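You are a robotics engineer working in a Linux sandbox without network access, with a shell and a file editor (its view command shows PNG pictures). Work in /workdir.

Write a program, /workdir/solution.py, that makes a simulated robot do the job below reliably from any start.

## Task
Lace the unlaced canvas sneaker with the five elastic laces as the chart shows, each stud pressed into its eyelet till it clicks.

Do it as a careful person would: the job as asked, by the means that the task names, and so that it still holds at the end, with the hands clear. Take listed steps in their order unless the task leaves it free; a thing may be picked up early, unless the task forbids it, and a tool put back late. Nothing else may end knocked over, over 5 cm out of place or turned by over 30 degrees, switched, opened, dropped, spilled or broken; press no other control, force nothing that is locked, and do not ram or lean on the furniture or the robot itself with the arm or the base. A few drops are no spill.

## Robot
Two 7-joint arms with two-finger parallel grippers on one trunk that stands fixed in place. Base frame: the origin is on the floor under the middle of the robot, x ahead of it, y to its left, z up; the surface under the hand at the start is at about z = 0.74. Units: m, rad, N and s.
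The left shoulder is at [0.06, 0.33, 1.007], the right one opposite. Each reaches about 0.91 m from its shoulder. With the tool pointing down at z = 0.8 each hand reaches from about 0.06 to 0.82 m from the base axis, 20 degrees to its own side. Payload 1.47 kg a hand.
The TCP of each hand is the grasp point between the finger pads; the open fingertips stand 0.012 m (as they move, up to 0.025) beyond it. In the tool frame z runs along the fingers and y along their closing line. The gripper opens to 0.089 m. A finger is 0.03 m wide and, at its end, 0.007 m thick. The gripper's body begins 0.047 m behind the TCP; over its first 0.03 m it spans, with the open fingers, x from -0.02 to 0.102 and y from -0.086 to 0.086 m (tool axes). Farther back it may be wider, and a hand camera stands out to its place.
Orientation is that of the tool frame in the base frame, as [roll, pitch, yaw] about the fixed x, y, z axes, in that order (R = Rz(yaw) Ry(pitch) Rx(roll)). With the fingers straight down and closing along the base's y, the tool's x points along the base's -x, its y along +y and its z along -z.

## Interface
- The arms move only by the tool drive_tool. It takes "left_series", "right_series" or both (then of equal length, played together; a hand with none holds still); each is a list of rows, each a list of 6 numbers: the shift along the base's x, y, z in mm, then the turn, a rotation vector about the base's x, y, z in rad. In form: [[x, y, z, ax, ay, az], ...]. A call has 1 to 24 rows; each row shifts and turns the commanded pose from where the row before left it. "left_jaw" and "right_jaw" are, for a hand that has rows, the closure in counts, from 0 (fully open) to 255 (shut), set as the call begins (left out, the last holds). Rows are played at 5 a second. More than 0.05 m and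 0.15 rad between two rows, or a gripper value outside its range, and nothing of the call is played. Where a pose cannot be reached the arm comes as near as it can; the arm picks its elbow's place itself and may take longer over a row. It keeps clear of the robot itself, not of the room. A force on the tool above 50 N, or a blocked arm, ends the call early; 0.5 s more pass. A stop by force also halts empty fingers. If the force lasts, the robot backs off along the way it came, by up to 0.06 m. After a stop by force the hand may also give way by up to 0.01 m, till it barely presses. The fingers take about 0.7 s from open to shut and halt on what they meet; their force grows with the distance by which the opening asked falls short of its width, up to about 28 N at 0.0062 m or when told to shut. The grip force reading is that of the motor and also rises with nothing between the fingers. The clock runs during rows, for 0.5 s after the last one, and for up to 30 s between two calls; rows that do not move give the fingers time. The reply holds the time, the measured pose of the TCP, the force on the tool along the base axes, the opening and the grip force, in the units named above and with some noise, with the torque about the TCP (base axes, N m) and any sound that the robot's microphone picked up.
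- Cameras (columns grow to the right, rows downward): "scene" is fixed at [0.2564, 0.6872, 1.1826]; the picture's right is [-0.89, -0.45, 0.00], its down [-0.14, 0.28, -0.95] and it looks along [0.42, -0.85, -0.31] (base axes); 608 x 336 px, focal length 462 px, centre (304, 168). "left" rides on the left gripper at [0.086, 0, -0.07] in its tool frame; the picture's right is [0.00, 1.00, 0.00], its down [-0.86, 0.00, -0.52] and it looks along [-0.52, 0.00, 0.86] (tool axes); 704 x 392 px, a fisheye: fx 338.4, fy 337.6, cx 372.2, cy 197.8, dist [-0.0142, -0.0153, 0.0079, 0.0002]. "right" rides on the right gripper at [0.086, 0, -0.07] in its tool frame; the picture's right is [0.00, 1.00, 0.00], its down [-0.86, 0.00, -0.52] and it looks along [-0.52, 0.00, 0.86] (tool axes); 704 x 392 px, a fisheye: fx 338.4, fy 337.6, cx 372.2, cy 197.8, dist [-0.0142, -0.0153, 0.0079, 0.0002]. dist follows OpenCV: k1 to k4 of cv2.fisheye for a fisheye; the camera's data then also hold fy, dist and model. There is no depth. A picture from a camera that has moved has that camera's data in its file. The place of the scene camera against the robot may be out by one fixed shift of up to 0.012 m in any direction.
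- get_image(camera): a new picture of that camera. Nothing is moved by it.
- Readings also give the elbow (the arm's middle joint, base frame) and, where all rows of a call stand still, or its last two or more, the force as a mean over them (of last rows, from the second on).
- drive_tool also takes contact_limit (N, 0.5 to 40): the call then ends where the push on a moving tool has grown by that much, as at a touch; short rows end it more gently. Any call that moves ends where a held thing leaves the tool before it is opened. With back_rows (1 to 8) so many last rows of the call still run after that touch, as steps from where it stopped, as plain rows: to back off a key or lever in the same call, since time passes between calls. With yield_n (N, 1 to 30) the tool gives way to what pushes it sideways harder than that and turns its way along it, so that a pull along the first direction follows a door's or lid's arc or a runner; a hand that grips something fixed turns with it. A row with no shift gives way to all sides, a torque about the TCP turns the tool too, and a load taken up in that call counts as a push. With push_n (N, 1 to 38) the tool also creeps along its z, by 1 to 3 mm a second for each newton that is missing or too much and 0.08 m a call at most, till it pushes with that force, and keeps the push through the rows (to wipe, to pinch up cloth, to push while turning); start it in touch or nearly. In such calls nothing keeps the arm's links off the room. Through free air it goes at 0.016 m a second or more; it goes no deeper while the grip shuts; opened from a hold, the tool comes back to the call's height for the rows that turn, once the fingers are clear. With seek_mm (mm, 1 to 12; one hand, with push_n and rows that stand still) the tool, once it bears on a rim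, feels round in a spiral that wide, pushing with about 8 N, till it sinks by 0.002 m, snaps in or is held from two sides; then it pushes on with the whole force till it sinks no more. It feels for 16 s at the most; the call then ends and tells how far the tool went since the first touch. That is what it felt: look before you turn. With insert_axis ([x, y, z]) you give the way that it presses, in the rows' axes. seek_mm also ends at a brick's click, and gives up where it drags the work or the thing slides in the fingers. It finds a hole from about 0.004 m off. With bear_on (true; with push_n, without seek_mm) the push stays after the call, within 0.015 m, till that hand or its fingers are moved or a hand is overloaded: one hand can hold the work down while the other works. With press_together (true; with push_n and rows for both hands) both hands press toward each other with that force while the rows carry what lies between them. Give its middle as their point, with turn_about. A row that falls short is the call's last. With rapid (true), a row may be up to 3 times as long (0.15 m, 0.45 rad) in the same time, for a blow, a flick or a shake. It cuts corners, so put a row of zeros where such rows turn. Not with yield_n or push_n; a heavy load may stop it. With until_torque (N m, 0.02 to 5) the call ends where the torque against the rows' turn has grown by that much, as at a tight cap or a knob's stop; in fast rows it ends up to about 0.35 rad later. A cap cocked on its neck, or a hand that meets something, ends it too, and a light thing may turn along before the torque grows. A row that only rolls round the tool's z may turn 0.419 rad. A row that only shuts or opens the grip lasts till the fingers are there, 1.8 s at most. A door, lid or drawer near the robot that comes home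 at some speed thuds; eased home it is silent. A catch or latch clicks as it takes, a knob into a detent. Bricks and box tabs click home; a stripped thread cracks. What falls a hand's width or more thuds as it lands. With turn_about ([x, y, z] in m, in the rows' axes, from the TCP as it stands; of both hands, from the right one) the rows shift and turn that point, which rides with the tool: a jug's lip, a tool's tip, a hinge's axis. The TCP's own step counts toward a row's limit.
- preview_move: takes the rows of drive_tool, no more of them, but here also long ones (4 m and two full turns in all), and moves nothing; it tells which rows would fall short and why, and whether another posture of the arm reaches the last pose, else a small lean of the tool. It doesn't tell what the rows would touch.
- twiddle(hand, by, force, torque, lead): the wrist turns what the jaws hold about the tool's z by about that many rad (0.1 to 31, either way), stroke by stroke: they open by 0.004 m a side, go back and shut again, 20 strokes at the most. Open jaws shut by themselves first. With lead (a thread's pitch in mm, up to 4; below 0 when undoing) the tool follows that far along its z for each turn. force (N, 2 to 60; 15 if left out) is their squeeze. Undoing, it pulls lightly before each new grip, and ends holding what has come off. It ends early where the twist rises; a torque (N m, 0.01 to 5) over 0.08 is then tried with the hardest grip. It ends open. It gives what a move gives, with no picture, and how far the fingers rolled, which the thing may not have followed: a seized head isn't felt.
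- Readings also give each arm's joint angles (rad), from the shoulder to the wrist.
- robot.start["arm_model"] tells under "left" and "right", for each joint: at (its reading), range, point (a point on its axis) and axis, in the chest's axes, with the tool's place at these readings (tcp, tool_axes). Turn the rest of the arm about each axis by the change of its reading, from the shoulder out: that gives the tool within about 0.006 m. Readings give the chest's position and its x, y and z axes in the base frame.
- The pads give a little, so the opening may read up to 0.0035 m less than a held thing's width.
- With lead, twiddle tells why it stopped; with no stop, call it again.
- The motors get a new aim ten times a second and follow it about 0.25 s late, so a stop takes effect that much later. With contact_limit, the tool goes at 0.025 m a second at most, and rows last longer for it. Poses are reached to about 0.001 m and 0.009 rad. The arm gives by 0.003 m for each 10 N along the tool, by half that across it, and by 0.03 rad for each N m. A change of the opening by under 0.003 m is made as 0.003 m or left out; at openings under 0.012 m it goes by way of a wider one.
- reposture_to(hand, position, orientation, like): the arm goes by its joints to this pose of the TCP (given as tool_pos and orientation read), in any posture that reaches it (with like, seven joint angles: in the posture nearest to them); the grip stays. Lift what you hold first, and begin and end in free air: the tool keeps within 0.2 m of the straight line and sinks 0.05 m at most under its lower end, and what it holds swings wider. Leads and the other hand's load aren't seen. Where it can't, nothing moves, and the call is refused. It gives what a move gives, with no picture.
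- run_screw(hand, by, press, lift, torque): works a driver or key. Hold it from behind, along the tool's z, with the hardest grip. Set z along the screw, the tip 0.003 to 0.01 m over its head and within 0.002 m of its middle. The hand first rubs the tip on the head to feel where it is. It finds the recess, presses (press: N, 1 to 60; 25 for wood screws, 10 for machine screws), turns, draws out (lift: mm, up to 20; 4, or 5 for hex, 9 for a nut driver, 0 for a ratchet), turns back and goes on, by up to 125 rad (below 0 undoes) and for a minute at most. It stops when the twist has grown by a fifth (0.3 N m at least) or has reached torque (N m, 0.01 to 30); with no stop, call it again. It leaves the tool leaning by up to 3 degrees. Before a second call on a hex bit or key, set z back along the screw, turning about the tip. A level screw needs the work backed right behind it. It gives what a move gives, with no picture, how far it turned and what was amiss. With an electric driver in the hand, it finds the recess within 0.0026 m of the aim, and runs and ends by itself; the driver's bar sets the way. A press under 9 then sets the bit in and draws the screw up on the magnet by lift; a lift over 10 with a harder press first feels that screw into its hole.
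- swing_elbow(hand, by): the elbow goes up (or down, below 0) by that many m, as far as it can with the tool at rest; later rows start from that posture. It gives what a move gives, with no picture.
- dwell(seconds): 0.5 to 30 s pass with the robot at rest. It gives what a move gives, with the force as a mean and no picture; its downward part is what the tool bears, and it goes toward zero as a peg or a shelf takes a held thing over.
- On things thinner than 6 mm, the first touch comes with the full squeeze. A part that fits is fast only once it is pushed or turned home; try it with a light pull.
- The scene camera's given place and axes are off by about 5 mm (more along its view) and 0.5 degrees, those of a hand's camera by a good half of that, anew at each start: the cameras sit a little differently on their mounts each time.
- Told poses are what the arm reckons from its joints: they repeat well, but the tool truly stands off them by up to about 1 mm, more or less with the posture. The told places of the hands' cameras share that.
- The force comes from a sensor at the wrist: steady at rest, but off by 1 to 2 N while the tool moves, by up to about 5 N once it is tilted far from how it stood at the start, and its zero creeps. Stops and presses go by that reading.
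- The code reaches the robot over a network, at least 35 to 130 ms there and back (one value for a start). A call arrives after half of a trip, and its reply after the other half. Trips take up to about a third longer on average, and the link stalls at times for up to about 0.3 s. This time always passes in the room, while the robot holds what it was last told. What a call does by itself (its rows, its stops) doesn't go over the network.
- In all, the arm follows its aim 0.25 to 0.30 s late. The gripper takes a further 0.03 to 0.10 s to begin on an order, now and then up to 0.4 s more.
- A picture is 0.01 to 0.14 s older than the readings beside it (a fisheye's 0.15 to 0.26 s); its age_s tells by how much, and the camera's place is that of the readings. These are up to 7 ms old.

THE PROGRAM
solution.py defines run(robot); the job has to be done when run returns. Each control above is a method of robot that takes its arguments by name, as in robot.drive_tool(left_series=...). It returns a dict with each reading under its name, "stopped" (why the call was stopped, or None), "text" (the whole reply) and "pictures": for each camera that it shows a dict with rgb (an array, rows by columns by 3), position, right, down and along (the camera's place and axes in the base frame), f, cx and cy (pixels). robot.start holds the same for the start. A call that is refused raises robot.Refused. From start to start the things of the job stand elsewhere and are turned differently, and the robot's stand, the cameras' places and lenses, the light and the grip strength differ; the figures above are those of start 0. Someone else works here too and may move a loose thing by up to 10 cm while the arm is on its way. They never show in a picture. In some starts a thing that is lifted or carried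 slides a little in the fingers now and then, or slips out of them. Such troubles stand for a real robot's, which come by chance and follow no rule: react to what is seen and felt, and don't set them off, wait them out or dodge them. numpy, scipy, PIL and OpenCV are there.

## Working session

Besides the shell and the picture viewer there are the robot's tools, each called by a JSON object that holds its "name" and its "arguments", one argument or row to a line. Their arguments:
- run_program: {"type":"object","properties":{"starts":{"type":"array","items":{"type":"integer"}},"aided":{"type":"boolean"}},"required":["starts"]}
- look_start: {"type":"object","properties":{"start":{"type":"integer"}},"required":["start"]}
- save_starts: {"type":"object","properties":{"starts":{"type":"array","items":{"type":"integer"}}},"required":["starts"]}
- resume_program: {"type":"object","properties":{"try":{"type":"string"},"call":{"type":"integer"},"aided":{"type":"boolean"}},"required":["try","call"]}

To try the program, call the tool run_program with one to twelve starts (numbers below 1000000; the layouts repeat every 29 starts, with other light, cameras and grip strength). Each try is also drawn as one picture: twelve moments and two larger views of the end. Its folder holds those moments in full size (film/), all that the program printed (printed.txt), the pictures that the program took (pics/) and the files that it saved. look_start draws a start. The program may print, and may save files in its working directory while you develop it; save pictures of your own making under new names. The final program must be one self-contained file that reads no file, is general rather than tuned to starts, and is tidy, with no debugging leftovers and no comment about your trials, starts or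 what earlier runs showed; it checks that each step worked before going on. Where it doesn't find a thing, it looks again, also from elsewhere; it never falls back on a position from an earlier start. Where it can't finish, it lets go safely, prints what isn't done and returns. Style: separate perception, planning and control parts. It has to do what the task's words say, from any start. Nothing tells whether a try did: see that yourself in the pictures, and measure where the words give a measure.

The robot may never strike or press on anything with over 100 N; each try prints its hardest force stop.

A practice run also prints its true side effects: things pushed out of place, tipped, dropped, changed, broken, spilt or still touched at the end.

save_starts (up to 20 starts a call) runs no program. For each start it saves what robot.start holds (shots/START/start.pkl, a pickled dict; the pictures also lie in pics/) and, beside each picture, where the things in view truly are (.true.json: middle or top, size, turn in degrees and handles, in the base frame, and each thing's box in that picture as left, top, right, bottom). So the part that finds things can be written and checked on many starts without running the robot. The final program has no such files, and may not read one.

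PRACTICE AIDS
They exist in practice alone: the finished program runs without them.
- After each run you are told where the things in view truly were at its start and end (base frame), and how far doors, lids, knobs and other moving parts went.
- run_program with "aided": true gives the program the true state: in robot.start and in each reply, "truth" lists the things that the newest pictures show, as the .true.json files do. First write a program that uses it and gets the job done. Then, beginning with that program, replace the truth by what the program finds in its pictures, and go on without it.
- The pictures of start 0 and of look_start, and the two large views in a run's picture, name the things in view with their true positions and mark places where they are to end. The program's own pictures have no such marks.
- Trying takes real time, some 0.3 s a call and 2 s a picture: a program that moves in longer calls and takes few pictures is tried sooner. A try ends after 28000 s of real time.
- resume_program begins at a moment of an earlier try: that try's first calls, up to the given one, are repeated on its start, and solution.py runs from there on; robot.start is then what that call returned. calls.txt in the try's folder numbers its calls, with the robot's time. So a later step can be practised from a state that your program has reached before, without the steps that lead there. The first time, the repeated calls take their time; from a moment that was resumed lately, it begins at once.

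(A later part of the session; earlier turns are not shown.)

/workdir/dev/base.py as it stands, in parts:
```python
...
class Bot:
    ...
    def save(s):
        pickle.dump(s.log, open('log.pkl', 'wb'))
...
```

{"name": "run_program", "arguments": {
  "starts": [134,135,136,137,138,139,140,141,142,143,144,145]
}}

```text
start 134: the program ran to its end; ended at 462 s after 313 calls; force stops 0; side effects: none; picture: runs/028_start134/film.png
truly, at the start (base frame, m): elastic lace middle [0.644, 0.095, 0.758]; lace stud middle [0.634, 0.121, 0.757], turned -90.0 degrees; lace stud middle [0.634, 0.069, 0.757], turned -90.0 degrees; elastic lace middle [0.678, 0.095, 0.758]; lace stud middle [0.668, 0.121, 0.757], turned -90.0 degrees; lace stud middle [0.668, 0.069, 0.757], turned -90.0 degrees; elastic lace middle [0.712, 0.096, 0.758]; lace stud middle [0.702, 0.07, 0.757], turned -90.0 degrees; elastic lace middle [0.746, 0.096, 0.758]; elastic lace middle [0.78, 0.096, 0.758]; unlaced canvas sneaker middle [0.689, -0.114, 0.781], turned -102.0 degrees; lace holder middle [0.709, 0.096, 0.748], turned -90.0 degrees; laced canvas sneaker middle [0.74, -0.312, 0.781], turned -94.0 degrees
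truly, at the end (base frame, m): elastic lace middle [0.753, -0.129, 0.794]; lace stud middle [0.751, -0.102, 0.8], turned -58.0 degrees; lace stud middle [0.741, -0.152, 0.799], turned -88.0 degrees; elastic lace middle [0.719, -0.122, 0.799]; lace stud middle [0.733, -0.098, 0.803], turned -66.0 degrees; lace stud middle [0.703, -0.145, 0.806], turned -76.0 degrees; elastic lace middle [0.724, -0.121, 0.8]; lace stud middle [0.714, -0.095, 0.806], turned -66.0 degrees; lace stud middle [0.722, -0.148, 0.803], turned -86.0 degrees; elastic lace middle [0.68, -0.115, 0.805]; lace stud middle [0.695, -0.091, 0.809], turned -75.0 degrees; lace stud middle [0.665, -0.137, 0.812], turned -100.0 degrees; elastic lace middle [0.681, -0.114, 0.807]; lace stud middle [0.676, -0.087, 0.812], turned -66.0 degrees; lace stud middle [0.685, -0.14, 0.809], turned -100.0 degrees; unlaced canvas sneaker middle [0.688, -0.114, 0.781], turned -102.0 degrees
All five laces are in, and each stud has clicked.

start 135: the program ran to its end; ended at 437 s after 299 calls; force stops 0; side effects: none; picture: runs/028_start135/film.png
truly, at the start (base frame, m): elastic lace middle [0.562, 0.102, 0.758]; lace stud middle [0.56, 0.13, 0.757], turned -108.0 degrees; lace stud middle [0.544, 0.08, 0.757], turned -108.0 degrees; elastic lace middle [0.594, 0.092, 0.758]; lace stud middle [0.593, 0.119, 0.757], turned -108.0 degrees; lace stud middle [0.577, 0.07, 0.757], turned -108.0 degrees; elastic lace middle [0.626, 0.081, 0.758]; lace stud middle [0.625, 0.109, 0.757], turned -108.0 degrees; lace stud middle [0.609, 0.059, 0.757], turned -108.0 degrees; elastic lace middle [0.659, 0.071, 0.758]; lace stud middle [0.657, 0.098, 0.757], turned -108.0 degrees; lace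 stud middle [0.642, 0.049, 0.757], turned -108.0 degrees; elastic lace middle [0.691, 0.06, 0.758]; lace stud middle [0.69, 0.088, 0.757], turned -108.0 degrees; lace stud middle [0.674, 0.039, 0.757], turned -108.0 degrees; unlaced canvas sneaker middle [0.635, -0.109, 0.781], turned -80.0 degrees
truly, at the end (base frame, m): elastic lace middle [0.696, -0.101, 0.798]; lace stud middle [0.689, -0.075, 0.801], turned -82.0 degrees; lace stud middle [0.698, -0.125, 0.799], turned -123.0 degrees; elastic lace middle [0.667, -0.106, 0.799]; lace stud middle [0.67, -0.079, 0.803], turned -81.0 degrees; lace stud middle [0.66, -0.132, 0.806], turned -105.0 degrees; elastic lace middle [0.671, -0.103, 0.8]; lace stud middle [0.651, -0.082, 0.806], turned -91.0 degrees; lace stud middle [0.679, -0.129, 0.803], turned -93.0 degrees; elastic lace middle [0.628, -0.113, 0.805]; lace stud middle [0.632, -0.085, 0.809], turned -42.0 degrees; lace stud middle [0.622, -0.139, 0.812], turned -75.0 degrees; elastic lace middle [0.633, -0.11, 0.806]; lace stud middle [0.613, -0.089, 0.812], turned -43.0 degrees; lace stud middle [0.641, -0.136, 0.809], turned -74.0 degrees; unlaced canvas sneaker middle [0.634, -0.109, 0.781], turned -80.0 degrees
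All five laces are in, and each stud has clicked.

start 136: the program ran to its end; ended at 464 s after 330 calls; force stops 0; side effects: none; picture: runs/028_start136/film.png
truly, at the start (base frame, m): elastic lace middle [0.557, 0.053, 0.758]; lace stud middle [0.536, 0.072, 0.757], turned -62.0 degrees; lace stud middle [0.56, 0.026, 0.757], turned -62.0 degrees; elastic lace middle [0.587, 0.069, 0.758]; lace stud middle [0.566, 0.087, 0.757], turned -62.0 degrees; lace stud middle [0.59, 0.041, 0.757], turned -62.0 degrees; elastic lace middle [0.617, 0.085, 0.758]; lace stud middle [0.596, 0.103, 0.757], turned -62.0 degrees; lace stud middle [0.62, 0.057, 0.757], turned -62.0 degrees; elastic lace middle [0.647, 0.101, 0.758]; lace stud middle [0.626, 0.119, 0.757], turned -62.0 degrees; lace stud middle [0.65, 0.073, 0.757], turned -62.0 degrees; elastic lace middle [0.677, 0.117, 0.758]; lace stud middle [0.656, 0.135, 0.757], turned -62.0 degrees; lace stud middle [0.68, 0.089, 0.757], turned -62.0 degrees; lace holder middle [0.614, 0.083, 0.748], turned -62.0 degrees
truly, at the end (base frame, m): elastic lace middle [0.746, -0.12, 0.798]; lace stud middle [0.749, -0.094, 0.8], turned -60.0 degrees; lace stud middle [0.738, -0.143, 0.799], turned -59.0 degrees; elastic lace middle [0.717, -0.113, 0.799]; lace stud middle [0.731, -0.089, 0.803], turned -60.0 degrees; lace stud middle [0.701, -0.135, 0.806], turned -49.0 degrees; elastic lace middle [0.722, -0.112, 0.8]; lace stud middle [0.712, -0.085, 0.806], turned -48.0 degrees; lace stud middle [0.719, -0.139, 0.803], turned -49.0 degrees; elastic lace middle [0.679, -0.105, 0.805]; lace stud middle [0.693, -0.081, 0.809], turned -49.0 degrees; lace stud middle [0.663, -0.127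, 0.812], turned -49.0 degrees; elastic lace middle [0.68, -0.104, 0.807]; lace stud middle [0.674, -0.077, 0.812], turned -60.0 degrees; lace stud middle [0.682, -0.131, 0.809], turned -60.0 degrees; lace holder middle [0.614, 0.083, 0.748], turned -62.0 degrees
All five laces are in, and each stud has clicked.

start 137: the program ran to its end; ended at 447 s after 307 calls; force stops 0; side effects: none; picture: runs/028_start137/film.png
truly, at the start (base frame, m): elastic lace middle [0.578, 0.091, 0.758]; lace stud middle [0.561, 0.113, 0.757], turned -74.0 degrees; lace stud middle [0.576, 0.063, 0.757], turned -74.0 degrees; elastic lace middle [0.61, 0.101, 0.758]; lace stud middle [0.594, 0.123, 0.757], turned -74.0 degrees; lace stud middle [0.608, 0.073, 0.757], turned -74.0 degrees; elastic lace middle [0.643, 0.11, 0.758]; lace stud middle [0.626, 0.132, 0.757], turned -74.0 degrees; lace stud middle [0.641, 0.083, 0.757], turned -74.0 degrees; elastic lace middle [0.676, 0.12, 0.758]; lace stud middle [0.659, 0.142, 0.757], turned -74.0 degrees; lace stud middle [0.674, 0.092, 0.757], turned -74.0 degrees; elastic lace middle [0.708, 0.129, 0.758]; lace stud middle [0.692, 0.152, 0.757], turned -74.0 degrees; lace stud middle [0.706, 0.102, 0.757], turned -74.0 degrees; unlaced canvas sneaker middle [0.673, -0.108, 0.781], turned -103.0 degrees
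truly, at the end (base frame, m): elastic lace middle [0.732, -0.125, 0.798]; lace stud middle [0.736, -0.098, 0.8], turned -63.0 degrees; lace stud middle [0.725, -0.148, 0.8], turned -84.0 degrees; elastic lace middle [0.703, -0.118, 0.799]; lace stud middle [0.718, -0.094, 0.803], turned -63.0 degrees; lace stud middle [0.687, -0.139, 0.806], turned -71.0 degrees; elastic lace middle [0.708, -0.116, 0.8]; lace stud middle [0.699, -0.089, 0.806], turned -62.0 degrees; lace stud middle [0.706, -0.143, 0.803], turned -63.0 degrees; elastic lace middle [0.665, -0.109, 0.805]; lace stud middle [0.68, -0.085, 0.809], turned -62.0 degrees; lace stud middle [0.649, -0.13, 0.812], turned -81.0 degrees; elastic lace middle [0.67, -0.107, 0.806]; lace stud middle [0.661, -0.08, 0.812], turned -62.0 degrees; lace stud middle [0.668, -0.135, 0.81], turned -93.0 degrees; lace holder middle [0.64, 0.109, 0.748], turned -74.0 degrees
All five laces are in, and each stud has clicked.

start 138: the program ran to its end; ended at 449 s after 313 calls; force stops 0; side effects: none; picture: runs/028_start138/film.png
truly, at the start (base frame, m): elastic lace middle [0.658, 0.117, 0.758]; lace stud middle [0.653, 0.144, 0.757], turned -99.0 degrees; lace stud middle [0.645, 0.093, 0.757], turned -99.0 degrees; elastic lace middle [0.692, 0.112, 0.758]; lace stud middle [0.686, 0.139, 0.757], turned -99.0 degrees; lace stud middle [0.678, 0.087, 0.757], turned -99.0 degrees; elastic lace middle [0.726, 0.106, 0.758]; lace stud middle [0.72, 0.134, 0.757], turned -99.0 degrees; lace stud middle [0.712, 0.082, 0.757], turned -99.0 degrees; elastic lace middle [0.759, 0.101, 0.758]; lace stud middle [0.754, 0.128, 0.757], turned -99.0 degrees; lace stud middle [0.746, 0.077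, 0.757], turned -99.0 degrees; elastic lace middle [0.793, 0.096, 0.758]; lace stud middle [0.787, 0.123, 0.757], turned -99.0 degrees; lace stud middle [0.779, 0.072, 0.757], turned -99.0 degrees; unlaced canvas sneaker middle [0.65, -0.098, 0.781], turned -90.0 degrees
truly, at the end (base frame, m): elastic lace middle [0.711, -0.101, 0.798]; lace stud middle [0.709, -0.074, 0.8], turned -93.0 degrees; lace stud middle [0.709, -0.125, 0.8], turned -125.0 degrees; elastic lace middle [0.682, -0.1, 0.799]; lace stud middle [0.69, -0.074, 0.803], turned -93.0 degrees; lace stud middle [0.67, -0.125, 0.806], turned -115.0 degrees; elastic lace middle [0.687, -0.098, 0.801]; lace stud middle [0.671, -0.074, 0.806], turned -92.0 degrees; lace stud middle [0.69, -0.126, 0.803], turned -115.0 degrees; elastic lace middle [0.642, -0.1, 0.805]; lace stud middle [0.651, -0.074, 0.809], turned -93.0 degrees; lace stud middle [0.632, -0.125, 0.813], turned -105.0 degrees; elastic lace middle [0.647, -0.098, 0.806]; lace stud middle [0.632, -0.074, 0.812], turned -93.0 degrees; lace stud middle [0.651, -0.125, 0.809], turned -105.0 degrees; unlaced canvas sneaker middle [0.649, -0.098, 0.781], turned -90.0 degrees
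All five laces are in, and each stud has clicked.

start 139: the program ran to its end; ended at 441 s after 294 calls; force stops 0; side effects: none; picture: runs/028_start139/film.png
truly, at the start (base frame, m): elastic lace middle [0.595, 0.07, 0.758]; lace stud middle [0.586, 0.096, 0.757], turned -93.0 degrees; lace stud middle [0.583, 0.044, 0.757], turned -93.0 degrees; elastic lace middle [0.629, 0.067, 0.758]; lace stud middle [0.62, 0.094, 0.757], turned -93.0 degrees; lace stud middle [0.617, 0.042, 0.757], turned -93.0 degrees; elastic lace middle [0.663, 0.065, 0.758]; lace stud middle [0.654, 0.092, 0.757], turned -93.0 degrees; lace stud middle [0.651, 0.04, 0.757], turned -93.0 degrees; elastic lace middle [0.696, 0.063, 0.758]; lace stud middle [0.688, 0.09, 0.757], turned -93.0 degrees; lace stud middle [0.685, 0.038, 0.757], turned -93.0 degrees; elastic lace middle [0.73, 0.061, 0.758]; lace stud middle [0.722, 0.088, 0.757], turned -93.0 degrees; lace stud middle [0.719, 0.036, 0.757], turned -93.0 degrees; unlaced canvas sneaker middle [0.69, -0.074, 0.781], turned -94.0 degrees
truly, at the end (base frame, m): elastic lace middle [0.751, -0.08, 0.798]; lace stud middle [0.75, -0.053, 0.8], turned -43.0 degrees; lace stud middle [0.747, -0.104, 0.8], turned -53.0 degrees; elastic lace middle [0.721, -0.078, 0.799]; lace stud middle [0.731, -0.052, 0.804], turned -52.0 degrees; lace stud middle [0.709, -0.102, 0.806], turned -53.0 degrees; elastic lace middle [0.72, -0.077, 0.802]; lace stud middle [0.712, -0.051, 0.806], turned -52.0 degrees; lace stud middle [0.728, -0.103, 0.803], turned -59.0 degrees; elastic lace middle [0.681, -0.076, 0.804]; lace stud middle [0.693, -0.05, 0.809], turned -53.0 degrees; lace stud middle [0.67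, -0.099, 0.812], turned -53.0 degrees; elastic lace middle [0.687, -0.073, 0.806]; lace stud middle [0.673, -0.048, 0.812], turned -52.0 degrees; lace stud middle [0.689, -0.101, 0.809], turned -53.0 degrees; lace holder middle [0.659, 0.066, 0.748], turned -93.0 degrees
All five laces are in, and each stud has clicked.

start 140: the program ran to its end; ended at 422 s after 310 calls; force stops 0; side effects: none; picture: runs/028_start140/film.png
truly, at the start (base frame, m): elastic lace middle [0.614, 0.106, 0.758]; lace stud middle [0.6, 0.13, 0.757], turned -80.0 degrees; lace stud middle [0.609, 0.079, 0.757], turned -80.0 degrees; elastic lace middle [0.648, 0.112, 0.758]; lace stud middle [0.633, 0.136, 0.757], turned -80.0 degrees; lace stud middle [0.642, 0.085, 0.757], turned -80.0 degrees; elastic lace middle [0.681, 0.118, 0.758]; lace stud middle [0.667, 0.142, 0.757], turned -80.0 degrees; lace stud middle [0.676, 0.091, 0.757], turned -80.0 degrees; elastic lace middle [0.714, 0.124, 0.758]; lace stud middle [0.7, 0.148, 0.757], turned -80.0 degrees; lace stud middle [0.709, 0.097, 0.757], turned -80.0 degrees; elastic lace middle [0.748, 0.13, 0.758]; lace stud middle [0.734, 0.154, 0.757], turned -80.0 degrees; lace stud middle [0.743, 0.103, 0.757], turned -80.0 degrees; unlaced canvas sneaker middle [0.646, -0.07, 0.781], turned -100.0 degrees
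truly, at the end (base frame, m): elastic lace middle [0.706, -0.082, 0.798]; lace stud middle [0.709, -0.056, 0.8], turned -45.0 degrees; lace stud middle [0.701, -0.106, 0.8], turned -77.0 degrees; elastic lace middle [0.677, -0.078, 0.799]; lace stud middle [0.69, -0.053, 0.803], turned -45.0 degrees; lace stud middle [0.663, -0.1, 0.806], turned -55.0 degrees; elastic lace middle [0.682, -0.076, 0.8]; lace stud middle [0.671, -0.05, 0.806], turned -54.0 degrees; lace stud middle [0.682, -0.103, 0.803], turned -65.0 degrees; elastic lace middle [0.639, -0.071, 0.805]; lace stud middle [0.652, -0.046, 0.81], turned -45.0 degrees; lace stud middle [0.625, -0.094, 0.812], turned -66.0 degrees; elastic lace middle [0.636, -0.069, 0.806]; lace stud middle [0.633, -0.043, 0.812], turned -55.0 degrees; lace stud middle [0.644, -0.097, 0.809], turned -86.0 degrees; unlaced canvas sneaker middle [0.646, -0.07, 0.781], turned -100.0 degrees
All five laces are in, and each stud has clicked.

start 141: the program ran to its end; ended at 429 s after 304 calls; force stops 0; side effects: none; picture: runs/028_start141/film.png
truly, at the start (base frame, m): elastic lace middle [0.502, 0.041, 0.758]; lace stud middle [0.48, 0.058, 0.757], turned -57.0 degrees; lace stud middle [0.508, 0.014, 0.757], turned -57.0 degrees; elastic lace middle [0.53, 0.06, 0.758]; lace stud middle [0.508, 0.076, 0.757], turned -57.0 degrees; lace stud middle [0.536, 0.032, 0.757], turned -57.0 degrees; elastic lace middle [0.559, 0.078, 0.758]; lace stud middle [0.537, 0.095, 0.757], turned -57.0 degrees; lace stud middle [0.565, 0.051, 0.757], turned -57.0 degrees; elastic lace middle [0.588, 0.096, 0.758]; lace stud middle [0.565, 0.113, 0.757], turned -57.0 degrees; lace stud middle [0.594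, 0.069, 0.757], turned -57.0 degrees; elastic lace middle [0.616, 0.115, 0.758]; lace stud middle [0.594, 0.131, 0.757], turned -57.0 degrees; lace stud middle [0.622, 0.088, 0.757], turned -57.0 degrees; unlaced canvas sneaker middle [0.664, -0.146, 0.781], turned -76.0 degrees
truly, at the end (base frame, m): elastic lace middle [0.723, -0.133, 0.798]; lace stud middle [0.716, -0.108, 0.8], turned -30.0 degrees; lace stud middle [0.728, -0.158, 0.8], turned -49.0 degrees; elastic lace middle [0.696, -0.14, 0.799]; lace stud middle [0.697, -0.113, 0.803], turned -40.0 degrees; lace stud middle [0.69, -0.167, 0.806], turned -49.0 degrees; elastic lace middle [0.699, -0.137, 0.8]; lace stud middle [0.678, -0.117, 0.806], turned -39.0 degrees; lace stud middle [0.709, -0.162, 0.803], turned -49.0 degrees; elastic lace middle [0.657, -0.15, 0.805]; lace stud middle [0.66, -0.122, 0.809], turned -40.0 degrees; lace stud middle [0.653, -0.176, 0.812], turned -48.0 degrees; elastic lace middle [0.662, -0.146, 0.806]; lace stud middle [0.641, -0.127, 0.812], turned -41.0 degrees; lace stud middle [0.672, -0.171, 0.809], turned -48.0 degrees; lace holder middle [0.556, 0.076, 0.748], turned -57.0 degrees
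All five laces are in, and each stud has clicked.

start 142: the program ran to its end; ended at 429 s after 309 calls; force stops 0; side effects: none; picture: runs/028_start142/film.png
truly, at the start (base frame, m): elastic lace middle [0.658, 0.126, 0.758]; lace stud middle [0.657, 0.154, 0.757], turned -109.0 degrees; lace stud middle [0.64, 0.105, 0.757], turned -109.0 degrees; elastic lace middle [0.69, 0.115, 0.758]; lace stud middle [0.69, 0.143, 0.757], turned -109.0 degrees; lace stud middle [0.672, 0.094, 0.757], turned -109.0 degrees; elastic lace middle [0.722, 0.104, 0.758]; lace stud middle [0.704, 0.082, 0.757], turned -109.0 degrees; elastic lace middle [0.754, 0.092, 0.758]; lace stud middle [0.736, 0.071, 0.757], turned -109.0 degrees; elastic lace middle [0.786, 0.081, 0.758]; lace stud middle [0.769, 0.06, 0.757], turned -109.0 degrees; unlaced canvas sneaker middle [0.632, -0.109, 0.781], turned -110.0 degrees; lace holder middle [0.719, 0.105, 0.748], turned -109.0 degrees; laced canvas sneaker middle [0.74, -0.312, 0.781], turned -94.0 degrees
truly, at the end (base frame, m): elastic lace middle [0.694, -0.133, 0.794]; lace stud middle [0.696, -0.107, 0.8], turned -123.0 degrees; lace stud middle [0.679, -0.155, 0.801], turned -164.0 degrees; elastic lace middle [0.661, -0.122, 0.799]; lace stud middle [0.678, -0.1, 0.803], turned -124.0 degrees; lace stud middle [0.642, -0.142, 0.807], turned -154.0 degrees; elastic lace middle [0.666, -0.121, 0.8]; lace stud middle [0.66, -0.094, 0.806], turned -123.0 degrees; lace stud middle [0.66, -0.148, 0.803], turned -154.0 degrees; elastic lace middle [0.624, -0.109, 0.805]; lace stud middle [0.641, -0.087, 0.809], turned -123.0 degrees; lace stud middle [0.606, -0.129, 0.812], turned -155.0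 degrees; elastic lace middle [0.629, -0.108, 0.806]; lace stud middle [0.623, -0.081, 0.812], turned -123.0 degrees; lace stud middle [0.624, -0.135, 0.809], turned -146.0 degrees; unlaced canvas sneaker middle [0.631, -0.109, 0.781], turned -110.0 degrees
All five laces are in, and each stud has clicked.

start 143: the program ran to its end; ended at 426 s after 304 calls; force stops 0; side effects: none; picture: runs/028_start143/film.png
truly, at the start (base frame, m): elastic lace middle [0.657, -0.006, 0.758]; lace stud middle [0.636, 0.012, 0.757], turned -61.0 degrees; lace stud middle [0.661, -0.033, 0.757], turned -61.0 degrees; elastic lace middle [0.687, 0.011, 0.758]; lace stud middle [0.666, 0.029, 0.757], turned -61.0 degrees; lace stud middle [0.691, -0.017, 0.757], turned -61.0 degrees; elastic lace middle [0.717, 0.027, 0.758]; lace stud middle [0.696, 0.045, 0.757], turned -61.0 degrees; lace stud middle [0.721, 0.0, 0.757], turned -61.0 degrees; lace stud middle [0.725, 0.062, 0.757], turned -61.0 degrees; lace stud middle [0.751, 0.016, 0.757], turned -61.0 degrees; elastic lace middle [0.776, 0.06, 0.758]; lace holder middle [0.714, 0.026, 0.748], turned -61.0 degrees
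truly, at the end (base frame, m): elastic lace middle [0.744, -0.141, 0.798]; lace stud middle [0.739, -0.116, 0.8], turned -37.0 degrees; lace stud middle [0.747, -0.166, 0.8], turned -36.0 degrees; elastic lace middle [0.716, -0.146, 0.799]; lace stud middle [0.72, -0.119, 0.803], turned -27.0 degrees; lace stud middle [0.708, -0.172, 0.806], turned -26.0 degrees; elastic lace middle [0.72, -0.143, 0.8]; lace stud middle [0.701, -0.122, 0.806], turned -37.0 degrees; lace stud middle [0.727, -0.169, 0.803], turned -37.0 degrees; elastic lace middle [0.677, -0.151, 0.805]; lace stud middle [0.682, -0.124, 0.809], turned -44.0 degrees; lace stud middle [0.67, -0.178, 0.812], turned -50.0 degrees; elastic lace middle [0.681, -0.148, 0.805]; lace stud middle [0.663, -0.127, 0.812], turned -47.0 degrees; lace stud middle [0.689, -0.175, 0.809], turned -57.0 degrees; unlaced canvas sneaker middle [0.683, -0.149, 0.781], turned -82.0 degrees
All five laces are in, and each stud has clicked.

start 144: the program ran to its end; ended at 438 s after 298 calls; force stops 0; side effects: none; picture: runs/028_start144/film.png
truly, at the start (base frame, m): elastic lace middle [0.581, 0.093, 0.758]; lace stud middle [0.577, 0.121, 0.757], turned -103.0 degrees; lace stud middle [0.565, 0.07, 0.757], turned -103.0 degrees; elastic lace middle [0.614, 0.085, 0.758]; lace stud middle [0.611, 0.113, 0.757], turned -103.0 degrees; lace stud middle [0.598, 0.062, 0.757], turned -103.0 degrees; elastic lace middle [0.647, 0.077, 0.758]; lace stud middle [0.644, 0.105, 0.757], turned -103.0 degrees; lace stud middle [0.631, 0.054, 0.757], turned -103.0 degrees; elastic lace middle [0.68, 0.069, 0.758]; lace stud middle [0.677, 0.097, 0.757], turned -103.0 degrees; lace stud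 middle [0.665, 0.046, 0.757], turned -103.0 degrees; elastic lace middle [0.713, 0.061, 0.758]; lace stud middle [0.71, 0.089, 0.757], turned -103.0 degrees; lace stud middle [0.698, 0.038, 0.757], turned -103.0 degrees; unlaced canvas sneaker middle [0.642, -0.075, 0.781], turned -95.0 degrees
truly, at the end (base frame, m): elastic lace middle [0.708, -0.081, 0.794]; lace stud middle [0.703, -0.055, 0.8], turned -53.0 degrees; lace stud middle [0.699, -0.106, 0.799], turned -96.0 degrees; elastic lace middle [0.673, -0.079, 0.799]; lace stud middle [0.684, -0.054, 0.803], turned -56.0 degrees; lace stud middle [0.661, -0.103, 0.806], turned -64.0 degrees; elastic lace middle [0.675, -0.079, 0.801]; lace stud middle [0.665, -0.052, 0.806], turned -54.0 degrees; lace stud middle [0.68, -0.105, 0.803], turned -64.0 degrees; elastic lace middle [0.635, -0.076, 0.805]; lace stud middle [0.646, -0.051, 0.809], turned -53.0 degrees; lace stud middle [0.622, -0.1, 0.812], turned -64.0 degrees; elastic lace middle [0.636, -0.076, 0.807]; lace stud middle [0.626, -0.049, 0.812], turned -53.0 degrees; lace stud middle [0.641, -0.102, 0.809], turned -63.0 degrees; unlaced canvas sneaker middle [0.642, -0.075, 0.781], turned -95.0 degrees
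All five laces are in, and each stud has clicked.

start 145: the program ran to its end; ended at 426 s after 300 calls; force stops 0; side effects: none; picture: runs/028_start145/film.png
truly, at the start (base frame, m): elastic lace middle [0.585, 0.051, 0.758]; lace stud middle [0.571, 0.075, 0.757], turned -80.0 degrees; lace stud middle [0.58, 0.024, 0.757], turned -80.0 degrees; elastic lace middle [0.619, 0.057, 0.758]; lace stud middle [0.605, 0.081, 0.757], turned -80.0 degrees; lace stud middle [0.614, 0.03, 0.757], turned -80.0 degrees; elastic lace middle [0.652, 0.063, 0.758]; lace stud middle [0.638, 0.087, 0.757], turned -80.0 degrees; lace stud middle [0.647, 0.036, 0.757], turned -80.0 degrees; lace stud middle [0.672, 0.093, 0.757], turned -80.0 degrees; lace stud middle [0.681, 0.042, 0.757], turned -80.0 degrees; lace stud middle [0.705, 0.099, 0.757], turned -80.0 degrees; lace holder middle [0.649, 0.062, 0.748], turned -80.0 degrees; unlaced canvas sneaker middle [0.707, -0.128, 0.781], turned -106.0 degrees; laced canvas sneaker middle [0.74, -0.312, 0.781], turned -94.0 degrees
truly, at the end (base frame, m): elastic lace middle [0.765, -0.146, 0.798]; lace stud middle [0.771, -0.121, 0.8], turned -50.0 degrees; lace stud middle [0.757, -0.17, 0.8], turned -73.0 degrees; elastic lace middle [0.737, -0.138, 0.799]; lace stud middle [0.752, -0.115, 0.803], turned -51.0 degrees; lace stud middle [0.72, -0.16, 0.806], turned -60.0 degrees; elastic lace middle [0.737, -0.138, 0.802]; lace stud middle [0.734, -0.11, 0.806], turned -50.0 degrees; lace stud middle [0.738, -0.165, 0.803], turned -60.0 degrees; elastic lace middle [0.699, -0.128, 0.805]; lace stud middle [0.715, -0.105, 0.809], turned -49.0 degrees; lace stud middle [0.683, -0.149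, 0.813], turned -46.0 degrees; elastic lace middle [0.699, -0.127, 0.808]; lace stud middle [0.696, -0.1, 0.813], turned -70.0 degrees; lace stud middle [0.701, -0.154, 0.809], turned -71.0 degrees; lace holder middle [0.649, 0.062, 0.748], turned -80.0 degrees
All five laces are in, and each stud has clicked.
```

View /workdir/runs/028_start145/film.png

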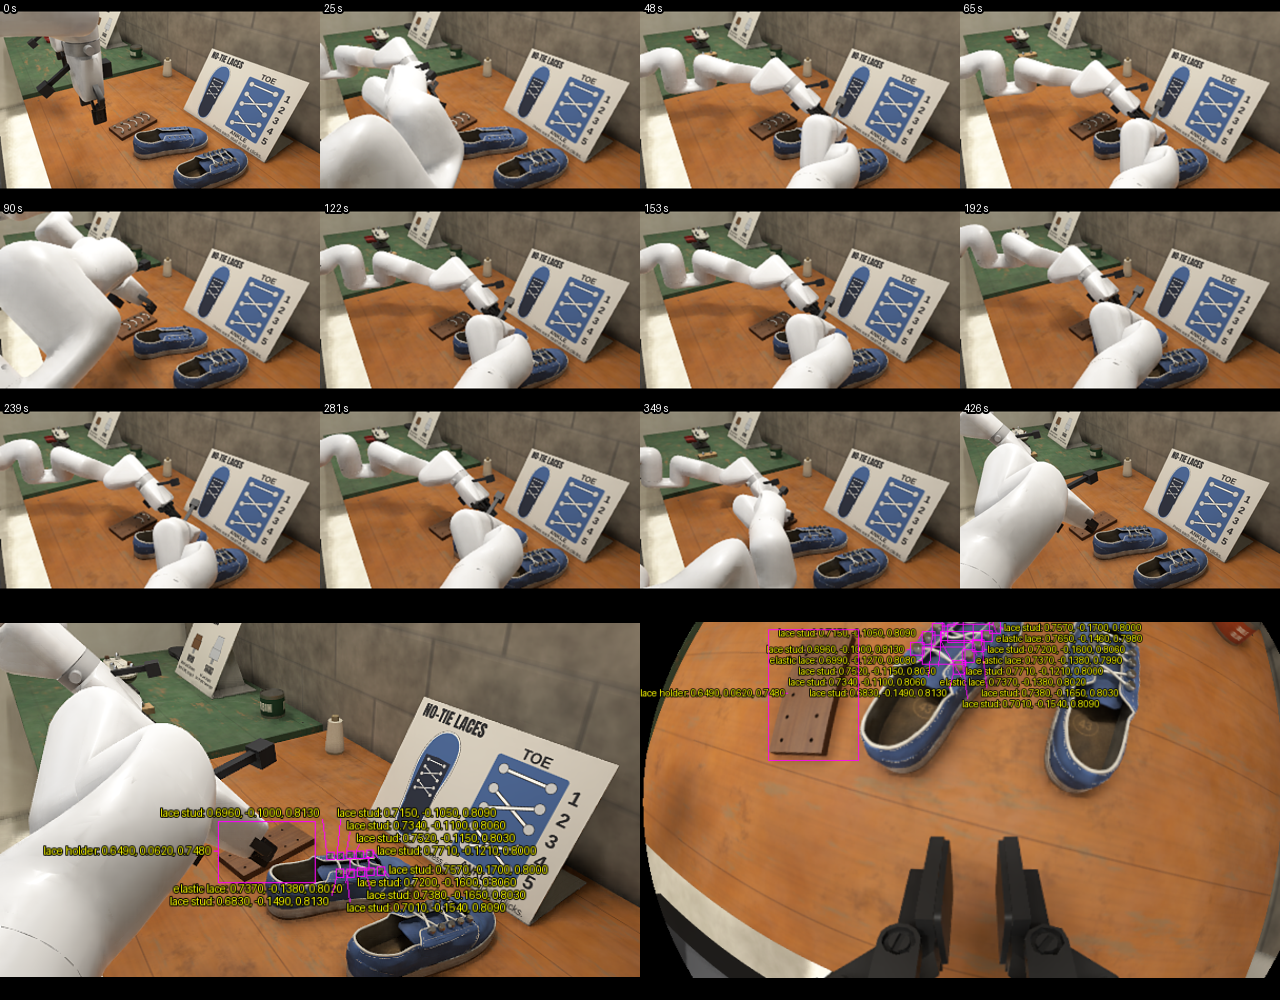

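```bash
cd /workdir && ls runs/028_start145 runs/028_start145/film && ls runs/028_start145/pics | head -80 && ls dev && sed -n 330,585p solution.py
```

```text
runs/028_start145:
calls.txt
film
film.png
pics
printed.txt
solution.py

runs/028_start145/film:
00_0s.png
01_25s.png
02_48s.png
03_65s.png
04_90s.png
05_122s.png
06_153s.png
07_192s.png
08_239s.png
09_281s.png
10_349s.png
11_426s.png
000_left.json
000_left.png
000_right.json
000_right.png
000_scene.json
000_scene.png
008_left.json
008_left.png
009_right.json
009_right.png
015_left.json
015_left.png
016_right.json
016_right.png
019_left.json
019_left.png
021_left.json
021_left.png
022_right.json
022_right.png
025_left.json
025_left.png
026_right.json
026_right.png
035_left.json
035_left.png
036_right.json
036_right.png
038_left.json
038_left.png
039_right.json
039_right.png
061_left.json
061_left.png
079_left.json
079_left.png
080_right.json
080_right.png
083_left.json
083_left.png
085_left.json
085_left.png
086_right.json
086_right.png
089_left.json
089_left.png
090_right.json
090_right.png
096_left.json
096_left.png
097_right.json
097_right.png
099_left.json
099_left.png
100_right.json
100_right.png
119_left.json
119_left.png
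127_right.json
127_right.png
143_left.json
143_left.png
144_right.json
144_right.png
146_left.json
146_left.png
149_left.json
149_left.png
150_right.json
150_right.png
152_left.json
152_left.png
153_right.json
153_right.png
159_left.json
159_left.png
160_right.json
160_right.png
162_left.json
162_left.png
P.py
base.py
brief.py
cases.pkl
chk.py
ds.py
e1.py
e10.py
e11.py
e12.py
e13.py
e14.py
e2.py
e3.py
e4.py
e5.py
e6.py
e7.py
e8.py
e9.py
fitk.py
fitk2.py
geo.py
grip.py
hand.py
ik1.py
inj1.py
inj2.py
kin.py
lay.py
m_left_0.jpg
m_left_12.jpg
m_left_24.jpg
m_right_0.jpg
m_right_12.jpg
m_right_24.jpg
m_scene_0.jpg
m_scene_12.jpg
m_scene_24.jpg
mont.py
ov.py
post.py
post2.py
post3.py
pr.py
rec.py
sheet.py
study.py
summ.py
t1.py
t2.py
t3.py
t4.py
t5.py
t6.py
t7.py
tri.py
tri2.pkl
tri2.py
two.py
x1.py
x2.py
z.png
z2.png
    points, outward = (np.array(part) for part in zip(*edges))
    points, outward = tool_position + points * MM @ tool_axes.T, unit(outward) @ tool_axes.T

    def contrast(shifts, width):
        moved = points - (np.atleast_2d(shifts) * MM @ view.axes.T)[:, None]
        outside, inside = (view.colours(moved + s * width * outward).max(-1) for s in (1, -1))
        return np.tanh((outside - inside) / 80).mean(1)

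    grid = np.array(list(itertools.product(np.arange(-7, 7.1, 0.5), np.arange(-7, 7.1, 0.5), range(-9, 10, 3))))
    shift = grid[contrast(grid, 0.6 * MM).argmax()]
    simplex = shift + np.r_[np.zeros((1, 3)), np.diag([0.3, 0.3, 2])]
    fit = minimize(lambda s: -contrast(s, 0.35 * MM)[0], shift, method="Nelder-Mead",
                   options={"initial_simplex": simplex, "xatol": 0.02})
    return tool_axes.T @ view.axes @ fit.x * MM, -fit.fun


# ------------------------------------------------------------------ planning

LEAN = 55 * DEG  # of a hand from a stud's axis: the camera then looks down on the stud, and two hands fit
ARM_REACH = 0.645  # from the shoulder to the wrist
CAPTURE = 1.9 * MM  # how far off a pin still slides into its eyelet
GRIP_HEIGHT = 3 * MM  # of the fingertips' lower corner over the underside of a stud's head
TRAVEL_HEIGHT = 0.125
SHOULDER = {hand: np.array([0.06, 0.33 * side, 1.007]) for hand, side in SIDE.items()}

# Boxes (low corner, high corner) around the hand, in tool axes from the fingertips' corner, and around the shoe.
HAND_BOXES = np.array([[[x0, -y, z0], [x1, y, z1]] for x0, x1, y, z0, z1 in (
    (-15, 15, 16, 11.5, 24.5), (-15, 15, 23, -18, 11.5), (-13, 13, 36, -32, -18), (-13, 13, 57, -62, -32),
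    (-24, 24, 55, -90, -50), (-37, 37, 50, -150, -90), (-60, -33, 22, -119, -78), (70, 110, 19, -102, -58),
    (30, 80, 8, -128, -85), (-40, 40, 40, -290, -150))]) * MM - CORNER
SHOE_BOXES = np.array([[[x0, -y, 0], [x1, y, z]] for x0, x1, y, z in (
    (-141, 141, 52, 38), (-141, 80, 45, 55), (-141, -30, 42, 82), (-30, 66, 33, 75))]) * MM

# A hand's pose: where the lower corner of its fingertips is, and its axes.
Pose = namedtuple("Pose", "tip axes")


def leaning(azimuth, axis=UP, lean=LEAN):
    """Tool axes that lean back from a stud's axis, camera on top, fingers towards the azimuth."""
    ahead = np.array([np.cos(azimuth), np.sin(azimuth), 0])
    ahead = unit(ahead - axis * (ahead @ axis))
    z = np.sin(lean) * ahead - np.cos(lean) * axis
    x = np.cos(lean) * ahead + np.sin(lean) * axis
    return np.c_[x, np.cross(z, x), z]


def edge_points(boxes, step=0.02):
    points = []
    for low, high in boxes:
        counts = np.ceil((high - low) / step).astype(int) + 1
        grid = np.array(list(itertools.product(*(np.linspace(0, 1, n) for n in counts))))
        points.append(low + grid[(grid % 1 == 0).sum(1) >= 2] * (high - low))
    return np.vstack(points)


HAND_POINTS = edge_points(HAND_BOXES)


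def box_distance(points, boxes):
    outside = np.maximum(boxes[:, 0] - points[:, None], points[:, None] - boxes[:, 1])
    return (np.linalg.norm(np.maximum(outside, 0), axis=2) + np.minimum(outside.max(2), 0)).min()


def hand_room(a, b):
    return min(box_distance((HAND_POINTS @ p.axes.T + p.tip - q.tip) @ q.axes, HAND_BOXES) for p, q in ((a, b), (b, a)))


def shoe_room(pose, shoe):
    return box_distance(shoe.local(HAND_POINTS @ pose.axes.T + pose.tip), SHOE_BOXES)


def spare_reach(hand, pose):
    """How much farther the arm could stretch in this pose."""
    wrist = pose.tip - pose.axes @ CORNER - 0.247 * pose.axes[:, 2] - SHOULDER[hand]
    along = wrist @ pose.axes[:, 2]
    return ARM_REACH - np.hypot(along, np.sqrt(wrist @ wrist - along ** 2) - 0.076)


def plan_pair(tips, stud_axes, azimuths, shoe=None):
    """Poses of both hands at two studs with the most room, and that room. Azimuths come best first."""
    options = {}
    for hand in HANDS:
        options[hand] = []
        for rank, azimuth in enumerate(azimuths[hand]):
            pose = Pose(tips[hand], leaning(azimuth, stud_axes[hand]))
            room = min(spare_reach(hand, pose) / 2, 12 * MM if shoe is None else shoe_room(pose, shoe))
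            options[hand].append((room, rank, pose))
    best = (-np.inf, None, None)
    for left, right in itertools.product(options["left"], options["right"]):
        dislike = (left[1] + right[1]) * 0.3 * MM
        room = min(left[0], right[0], 12 * MM)
        if room - dislike > best[0]:
            room = min(room, hand_room(left[2], right[2]))
            if room - dislike > best[0]:
                best = (room - dislike, {"left": left[2], "right": right[2]}, room)
    return best[1:]


def plan_pick(holder, slots, shoe):
    """The nearest lace that leaves the hands room (else the one with the most): the grips on it and that room."""
    spread = np.array(sorted(range(-20, 111, 10), key=lambda a: abs(a - 48))) * DEG
    azimuths, plans = {hand: -SIDE[hand] * spread for hand in HANDS}, []
    for slot in sorted(slots, key=lambda slot: holder.point(socket(slot, 0))[0]):
        tips = {hand: holder.point(socket(slot, SIDE[hand])) + UP * GRIP_HEIGHT for hand in HANDS}
        grips, room = plan_pair(tips, dict.fromkeys(HANDS, UP), azimuths, shoe)
        plans.append((grips, room))
        if room > 2 * MM:
            break
    return max(plans, key=lambda plan: plan[1])


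def plan_place(shoe, keys):
    """Poses of both hands at their eyelets."""
    spots = {hand: shoe_eyelet(shoe, key) for hand, key in keys.items()}
    spread = np.array([45, 40, 50, 35, 30, 55, 25, 20, 60]) * DEG
    return plan_pair({hand: spots[hand][0] for hand in HANDS}, {hand: spots[hand][1] for hand in HANDS},
                     {hand: shoe.heading - SIDE[hand] * spread for hand in HANDS})[0]


def overhead(x, ys, height):
    """Poses from which both cameras look down on the table."""
    return {hand: Pose(np.array([x, y, TABLE + height]), leaning(-SIDE[hand] * 15 * DEG, lean=38 * DEG))
            for hand, y in zip(HANDS, ys)}


def shifted(poses, shift):
    return {hand: Pose(pose.tip + shift, pose.axes) for hand, pose in poses.items()}


def stud_axis(pose):
    """The upward axis of a stud in this hand."""
    return pose.axes @ [np.sin(LEAN), 0, -np.cos(LEAN)]


def stud_ahead(pose):
    """The way that the fingers point, square to the stud's axis."""
    return pose.axes @ [np.cos(LEAN), 0, np.sin(LEAN)]


def raised(pose, height):
    return Pose(pose.tip + stud_axis(pose) * height, pose.axes)


def at_height(poses, height):
    return shifted(poses, UP * (TABLE + height - min(pose.tip[2] for pose in poses.values())))


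def next_landing(misses):
    """The offset at which a pin most likely drops into its eyelet, given those at which it did not."""
    grid = np.array(list(itertools.product(np.arange(-6, 6.1, 0.5) * MM, repeat=2)))
    belief = 1 / (1 + (np.linalg.norm(grid, axis=1) / (2 * MM)) ** 2) ** 2
    for miss in misses:
        belief = belief * np.where(np.linalg.norm(grid - miss, axis=1) < CAPTURE, 0.03, 1)
    return grid[((np.linalg.norm(grid[:, None] - grid, axis=2) < CAPTURE) @ belief).argmax()]


def path(starts, goals, step, angle_step):
    """Evenly spaced poses up to the goals. Two hands swing about their middle, keeping their distance."""
    turns = {hand: Rotation.from_matrix(goals[hand].axes @ starts[hand].axes.T).as_rotvec() for hand in goals}
    count = max(1, *(int(np.ceil(max(np.linalg.norm(goals[hand].tip - starts[hand].tip) / step,
                                     np.linalg.norm(turns[hand]) / angle_step))) for hand in goals))
    poses = []
    for part in np.arange(1, count + 1) / count:
        tips = {hand: starts[hand].tip + part * (goals[hand].tip - starts[hand].tip) for hand in goals}
        if len(goals) == 2:
            spans = [np.linalg.norm(ends["left"].tip - ends["right"].tip) for ends in (starts, goals)]
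            middle, line = (tips["left"] + tips["right"]) / 2, unit(tips["left"] - tips["right"])
            tips = {hand: middle + SIDE[hand] * line * np.interp(part, (0, 1), spans) / 2 for hand in goals}
        poses.append({hand: Pose(tips[hand], turn(turns[hand] * part) @ starts[hand].axes) for hand in goals})
    return poses


# ------------------------------------------------------------------- control

JAW_WIDE, JAW_READY, JAW_LOOSE, JAW_SHUT = 0, 195, 203, 255
ELBOW_OUT = [-0.98, 1.14, 1.74, 2.16, -1.72, 1.1, 1.1]  # joint angles, the same for both arms
JOINT_GIVE = np.array([0.8, 0.76, 1.05, 1.2, 4.0, 2.25, 2.0]) / 1000  # rad for each N m
TOOL_GIVE = np.array([0.14, 0.14, 0.33]) * MM  # for each N, along the tool's axes
GRIP_TOLERANCE = np.array([0.7, 0.35, 0.7]) * MM


class Trouble(Exception):
    """A step did not work out."""


def drive_row(start, goal):
    """The shift (mm) and turn of the TCP that lead from one pose to the other."""
    shift = goal.tip - start.tip - (goal.axes - start.axes) @ CORNER
    return [*(shift / MM).tolist(), *Rotation.from_matrix(goal.axes @ start.axes.T).as_rotvec().tolist()]


def heard_click(reading):
    return any(line.startswith("heard") and "snap" in line for line in reading["text"].splitlines())


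class Arms:
    """Both arms: commanded and measured poses, forces, sounds and pictures."""

    def __init__(self, robot):
        self.robot, self.reading = robot, robot.start
        self.aim = {hand: self.pose(hand) for hand in HANDS}
        self.camera_offset = {hand: np.zeros(3) for hand in HANDS}
        self.clicks = 0

    def tool(self, hand):
        return (np.array(self.reading[hand + "_tool_pos"]),
                Rotation.from_euler("xyz", self.reading[hand + "_orientation"]).as_matrix())

    def pose(self, hand):
        position, axes = self.tool(hand)
        return Pose(position + axes @ CORNER, axes)

    def force(self, hand):
        return np.array(self.reading.get(hand + "_mean force", self.reading[hand + "_wrist_force"]))

    def gap(self, hand):
        return self.reading[hand + "_finger_gap"]

    def holds(self, hand):
        return 9 * MM < self.gap(hand) < 13.5 * MM

    def hold_studs(self):
        return all(self.holds(hand) for hand in HANDS)

    def look(self, hand):
        picture = self.robot.get_image(camera=hand)["pictures"][hand]
        position, axes = self.tool(hand)
        return View(picture, position + axes @ (CAMERA_MOUNT + self.camera_offset[hand]))

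    def give(self, hand):
        """How far the fingertips yield to a force on them, as a matrix in m/N."""
        model, chest = self.robot.start["arm_model"][hand], np.array(self.reading["chest position"])
        pose, rotation, shift, levers = self.pose(hand), np.eye(3), np.zeros(3), []
        for axis, point, rest, angle in zip(unit(model["axis"]), np.array(model["point"]), model["at"],
                                            self.reading[hand + "_joint angles"]):
            levers.append(np.cross(rotation @ axis, pose.tip - (rotation @ point + shift + chest)))
            joint = turn(axis * (angle - rest))
            shift, rotation = rotation @ (point - joint @ point) + shift, rotation @ joint
        levers = np.array(levers)
        return levers.T * JOINT_GIVE @ levers + pose.axes * TOOL_GIVE @ pose.axes.T

    def move(self, goals, jaws=None, step=0.025, angle_step=0.11, rest=2, **limits):
        """Drive to the goals and rest there for some rows. False if the robot stopped on the way."""
        poses = path(self.aim, goals, step, angle_step) + [goals] * rest
        for first in range(0, len(poses), 24):
            chain = [self.aim] + poses[first:first + 24]
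            orders = {hand + "_jaw": jaw for hand, jaw in (jaws or {}).items()}
            for hand in goals:
                orders[hand + "_series"] = [drive_row(a[hand], b[hand]) for a, b in zip(chain, chain[1:])]
            self.reading = self.robot.drive_tool(**orders, **limits)
            self.aim.update(chain[-1])
            self.clicks += heard_click(self.reading)
            if self.reading["stopped"]:
                self.aim.update({hand: self.pose(hand) for hand in goals})
                return False
        return True
```

```bash
cd /workdir && python - <<'E'
from PIL import Image
import glob
out=Image.new("RGB",(1400,900))
for i,s in enumerate((134,139,142,145)):
    f=sorted(glob.glob(f"runs/028_start{s}/pics/*_right.png"))[-1]
    print(f)
    im=Image.open(f).convert("RGB")
    out.paste(im.resize((700,390),Image.LANCZOS),((i%2)*700,(i//2)*390))
out=out.crop((0,0,1400,780))
out.save("dev/final_views.png")
im=Image.open("runs/028_start145/film/00_0s.png"); print(im.size)
w,h=im.size
im.crop((int(w*.55),int(h*.2),w,int(h*.9))).resize((int(w*.45*3),int(h*.7*3)),Image.LANCZOS).save("dev/final_chart.png")
E
```

```text
runs/028_start134/pics/352_right.png
runs/028_start139/pics/332_right.png
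runs/028_start142/pics/347_right.png
runs/028_start145/pics/338_right.png
(640, 400)
```

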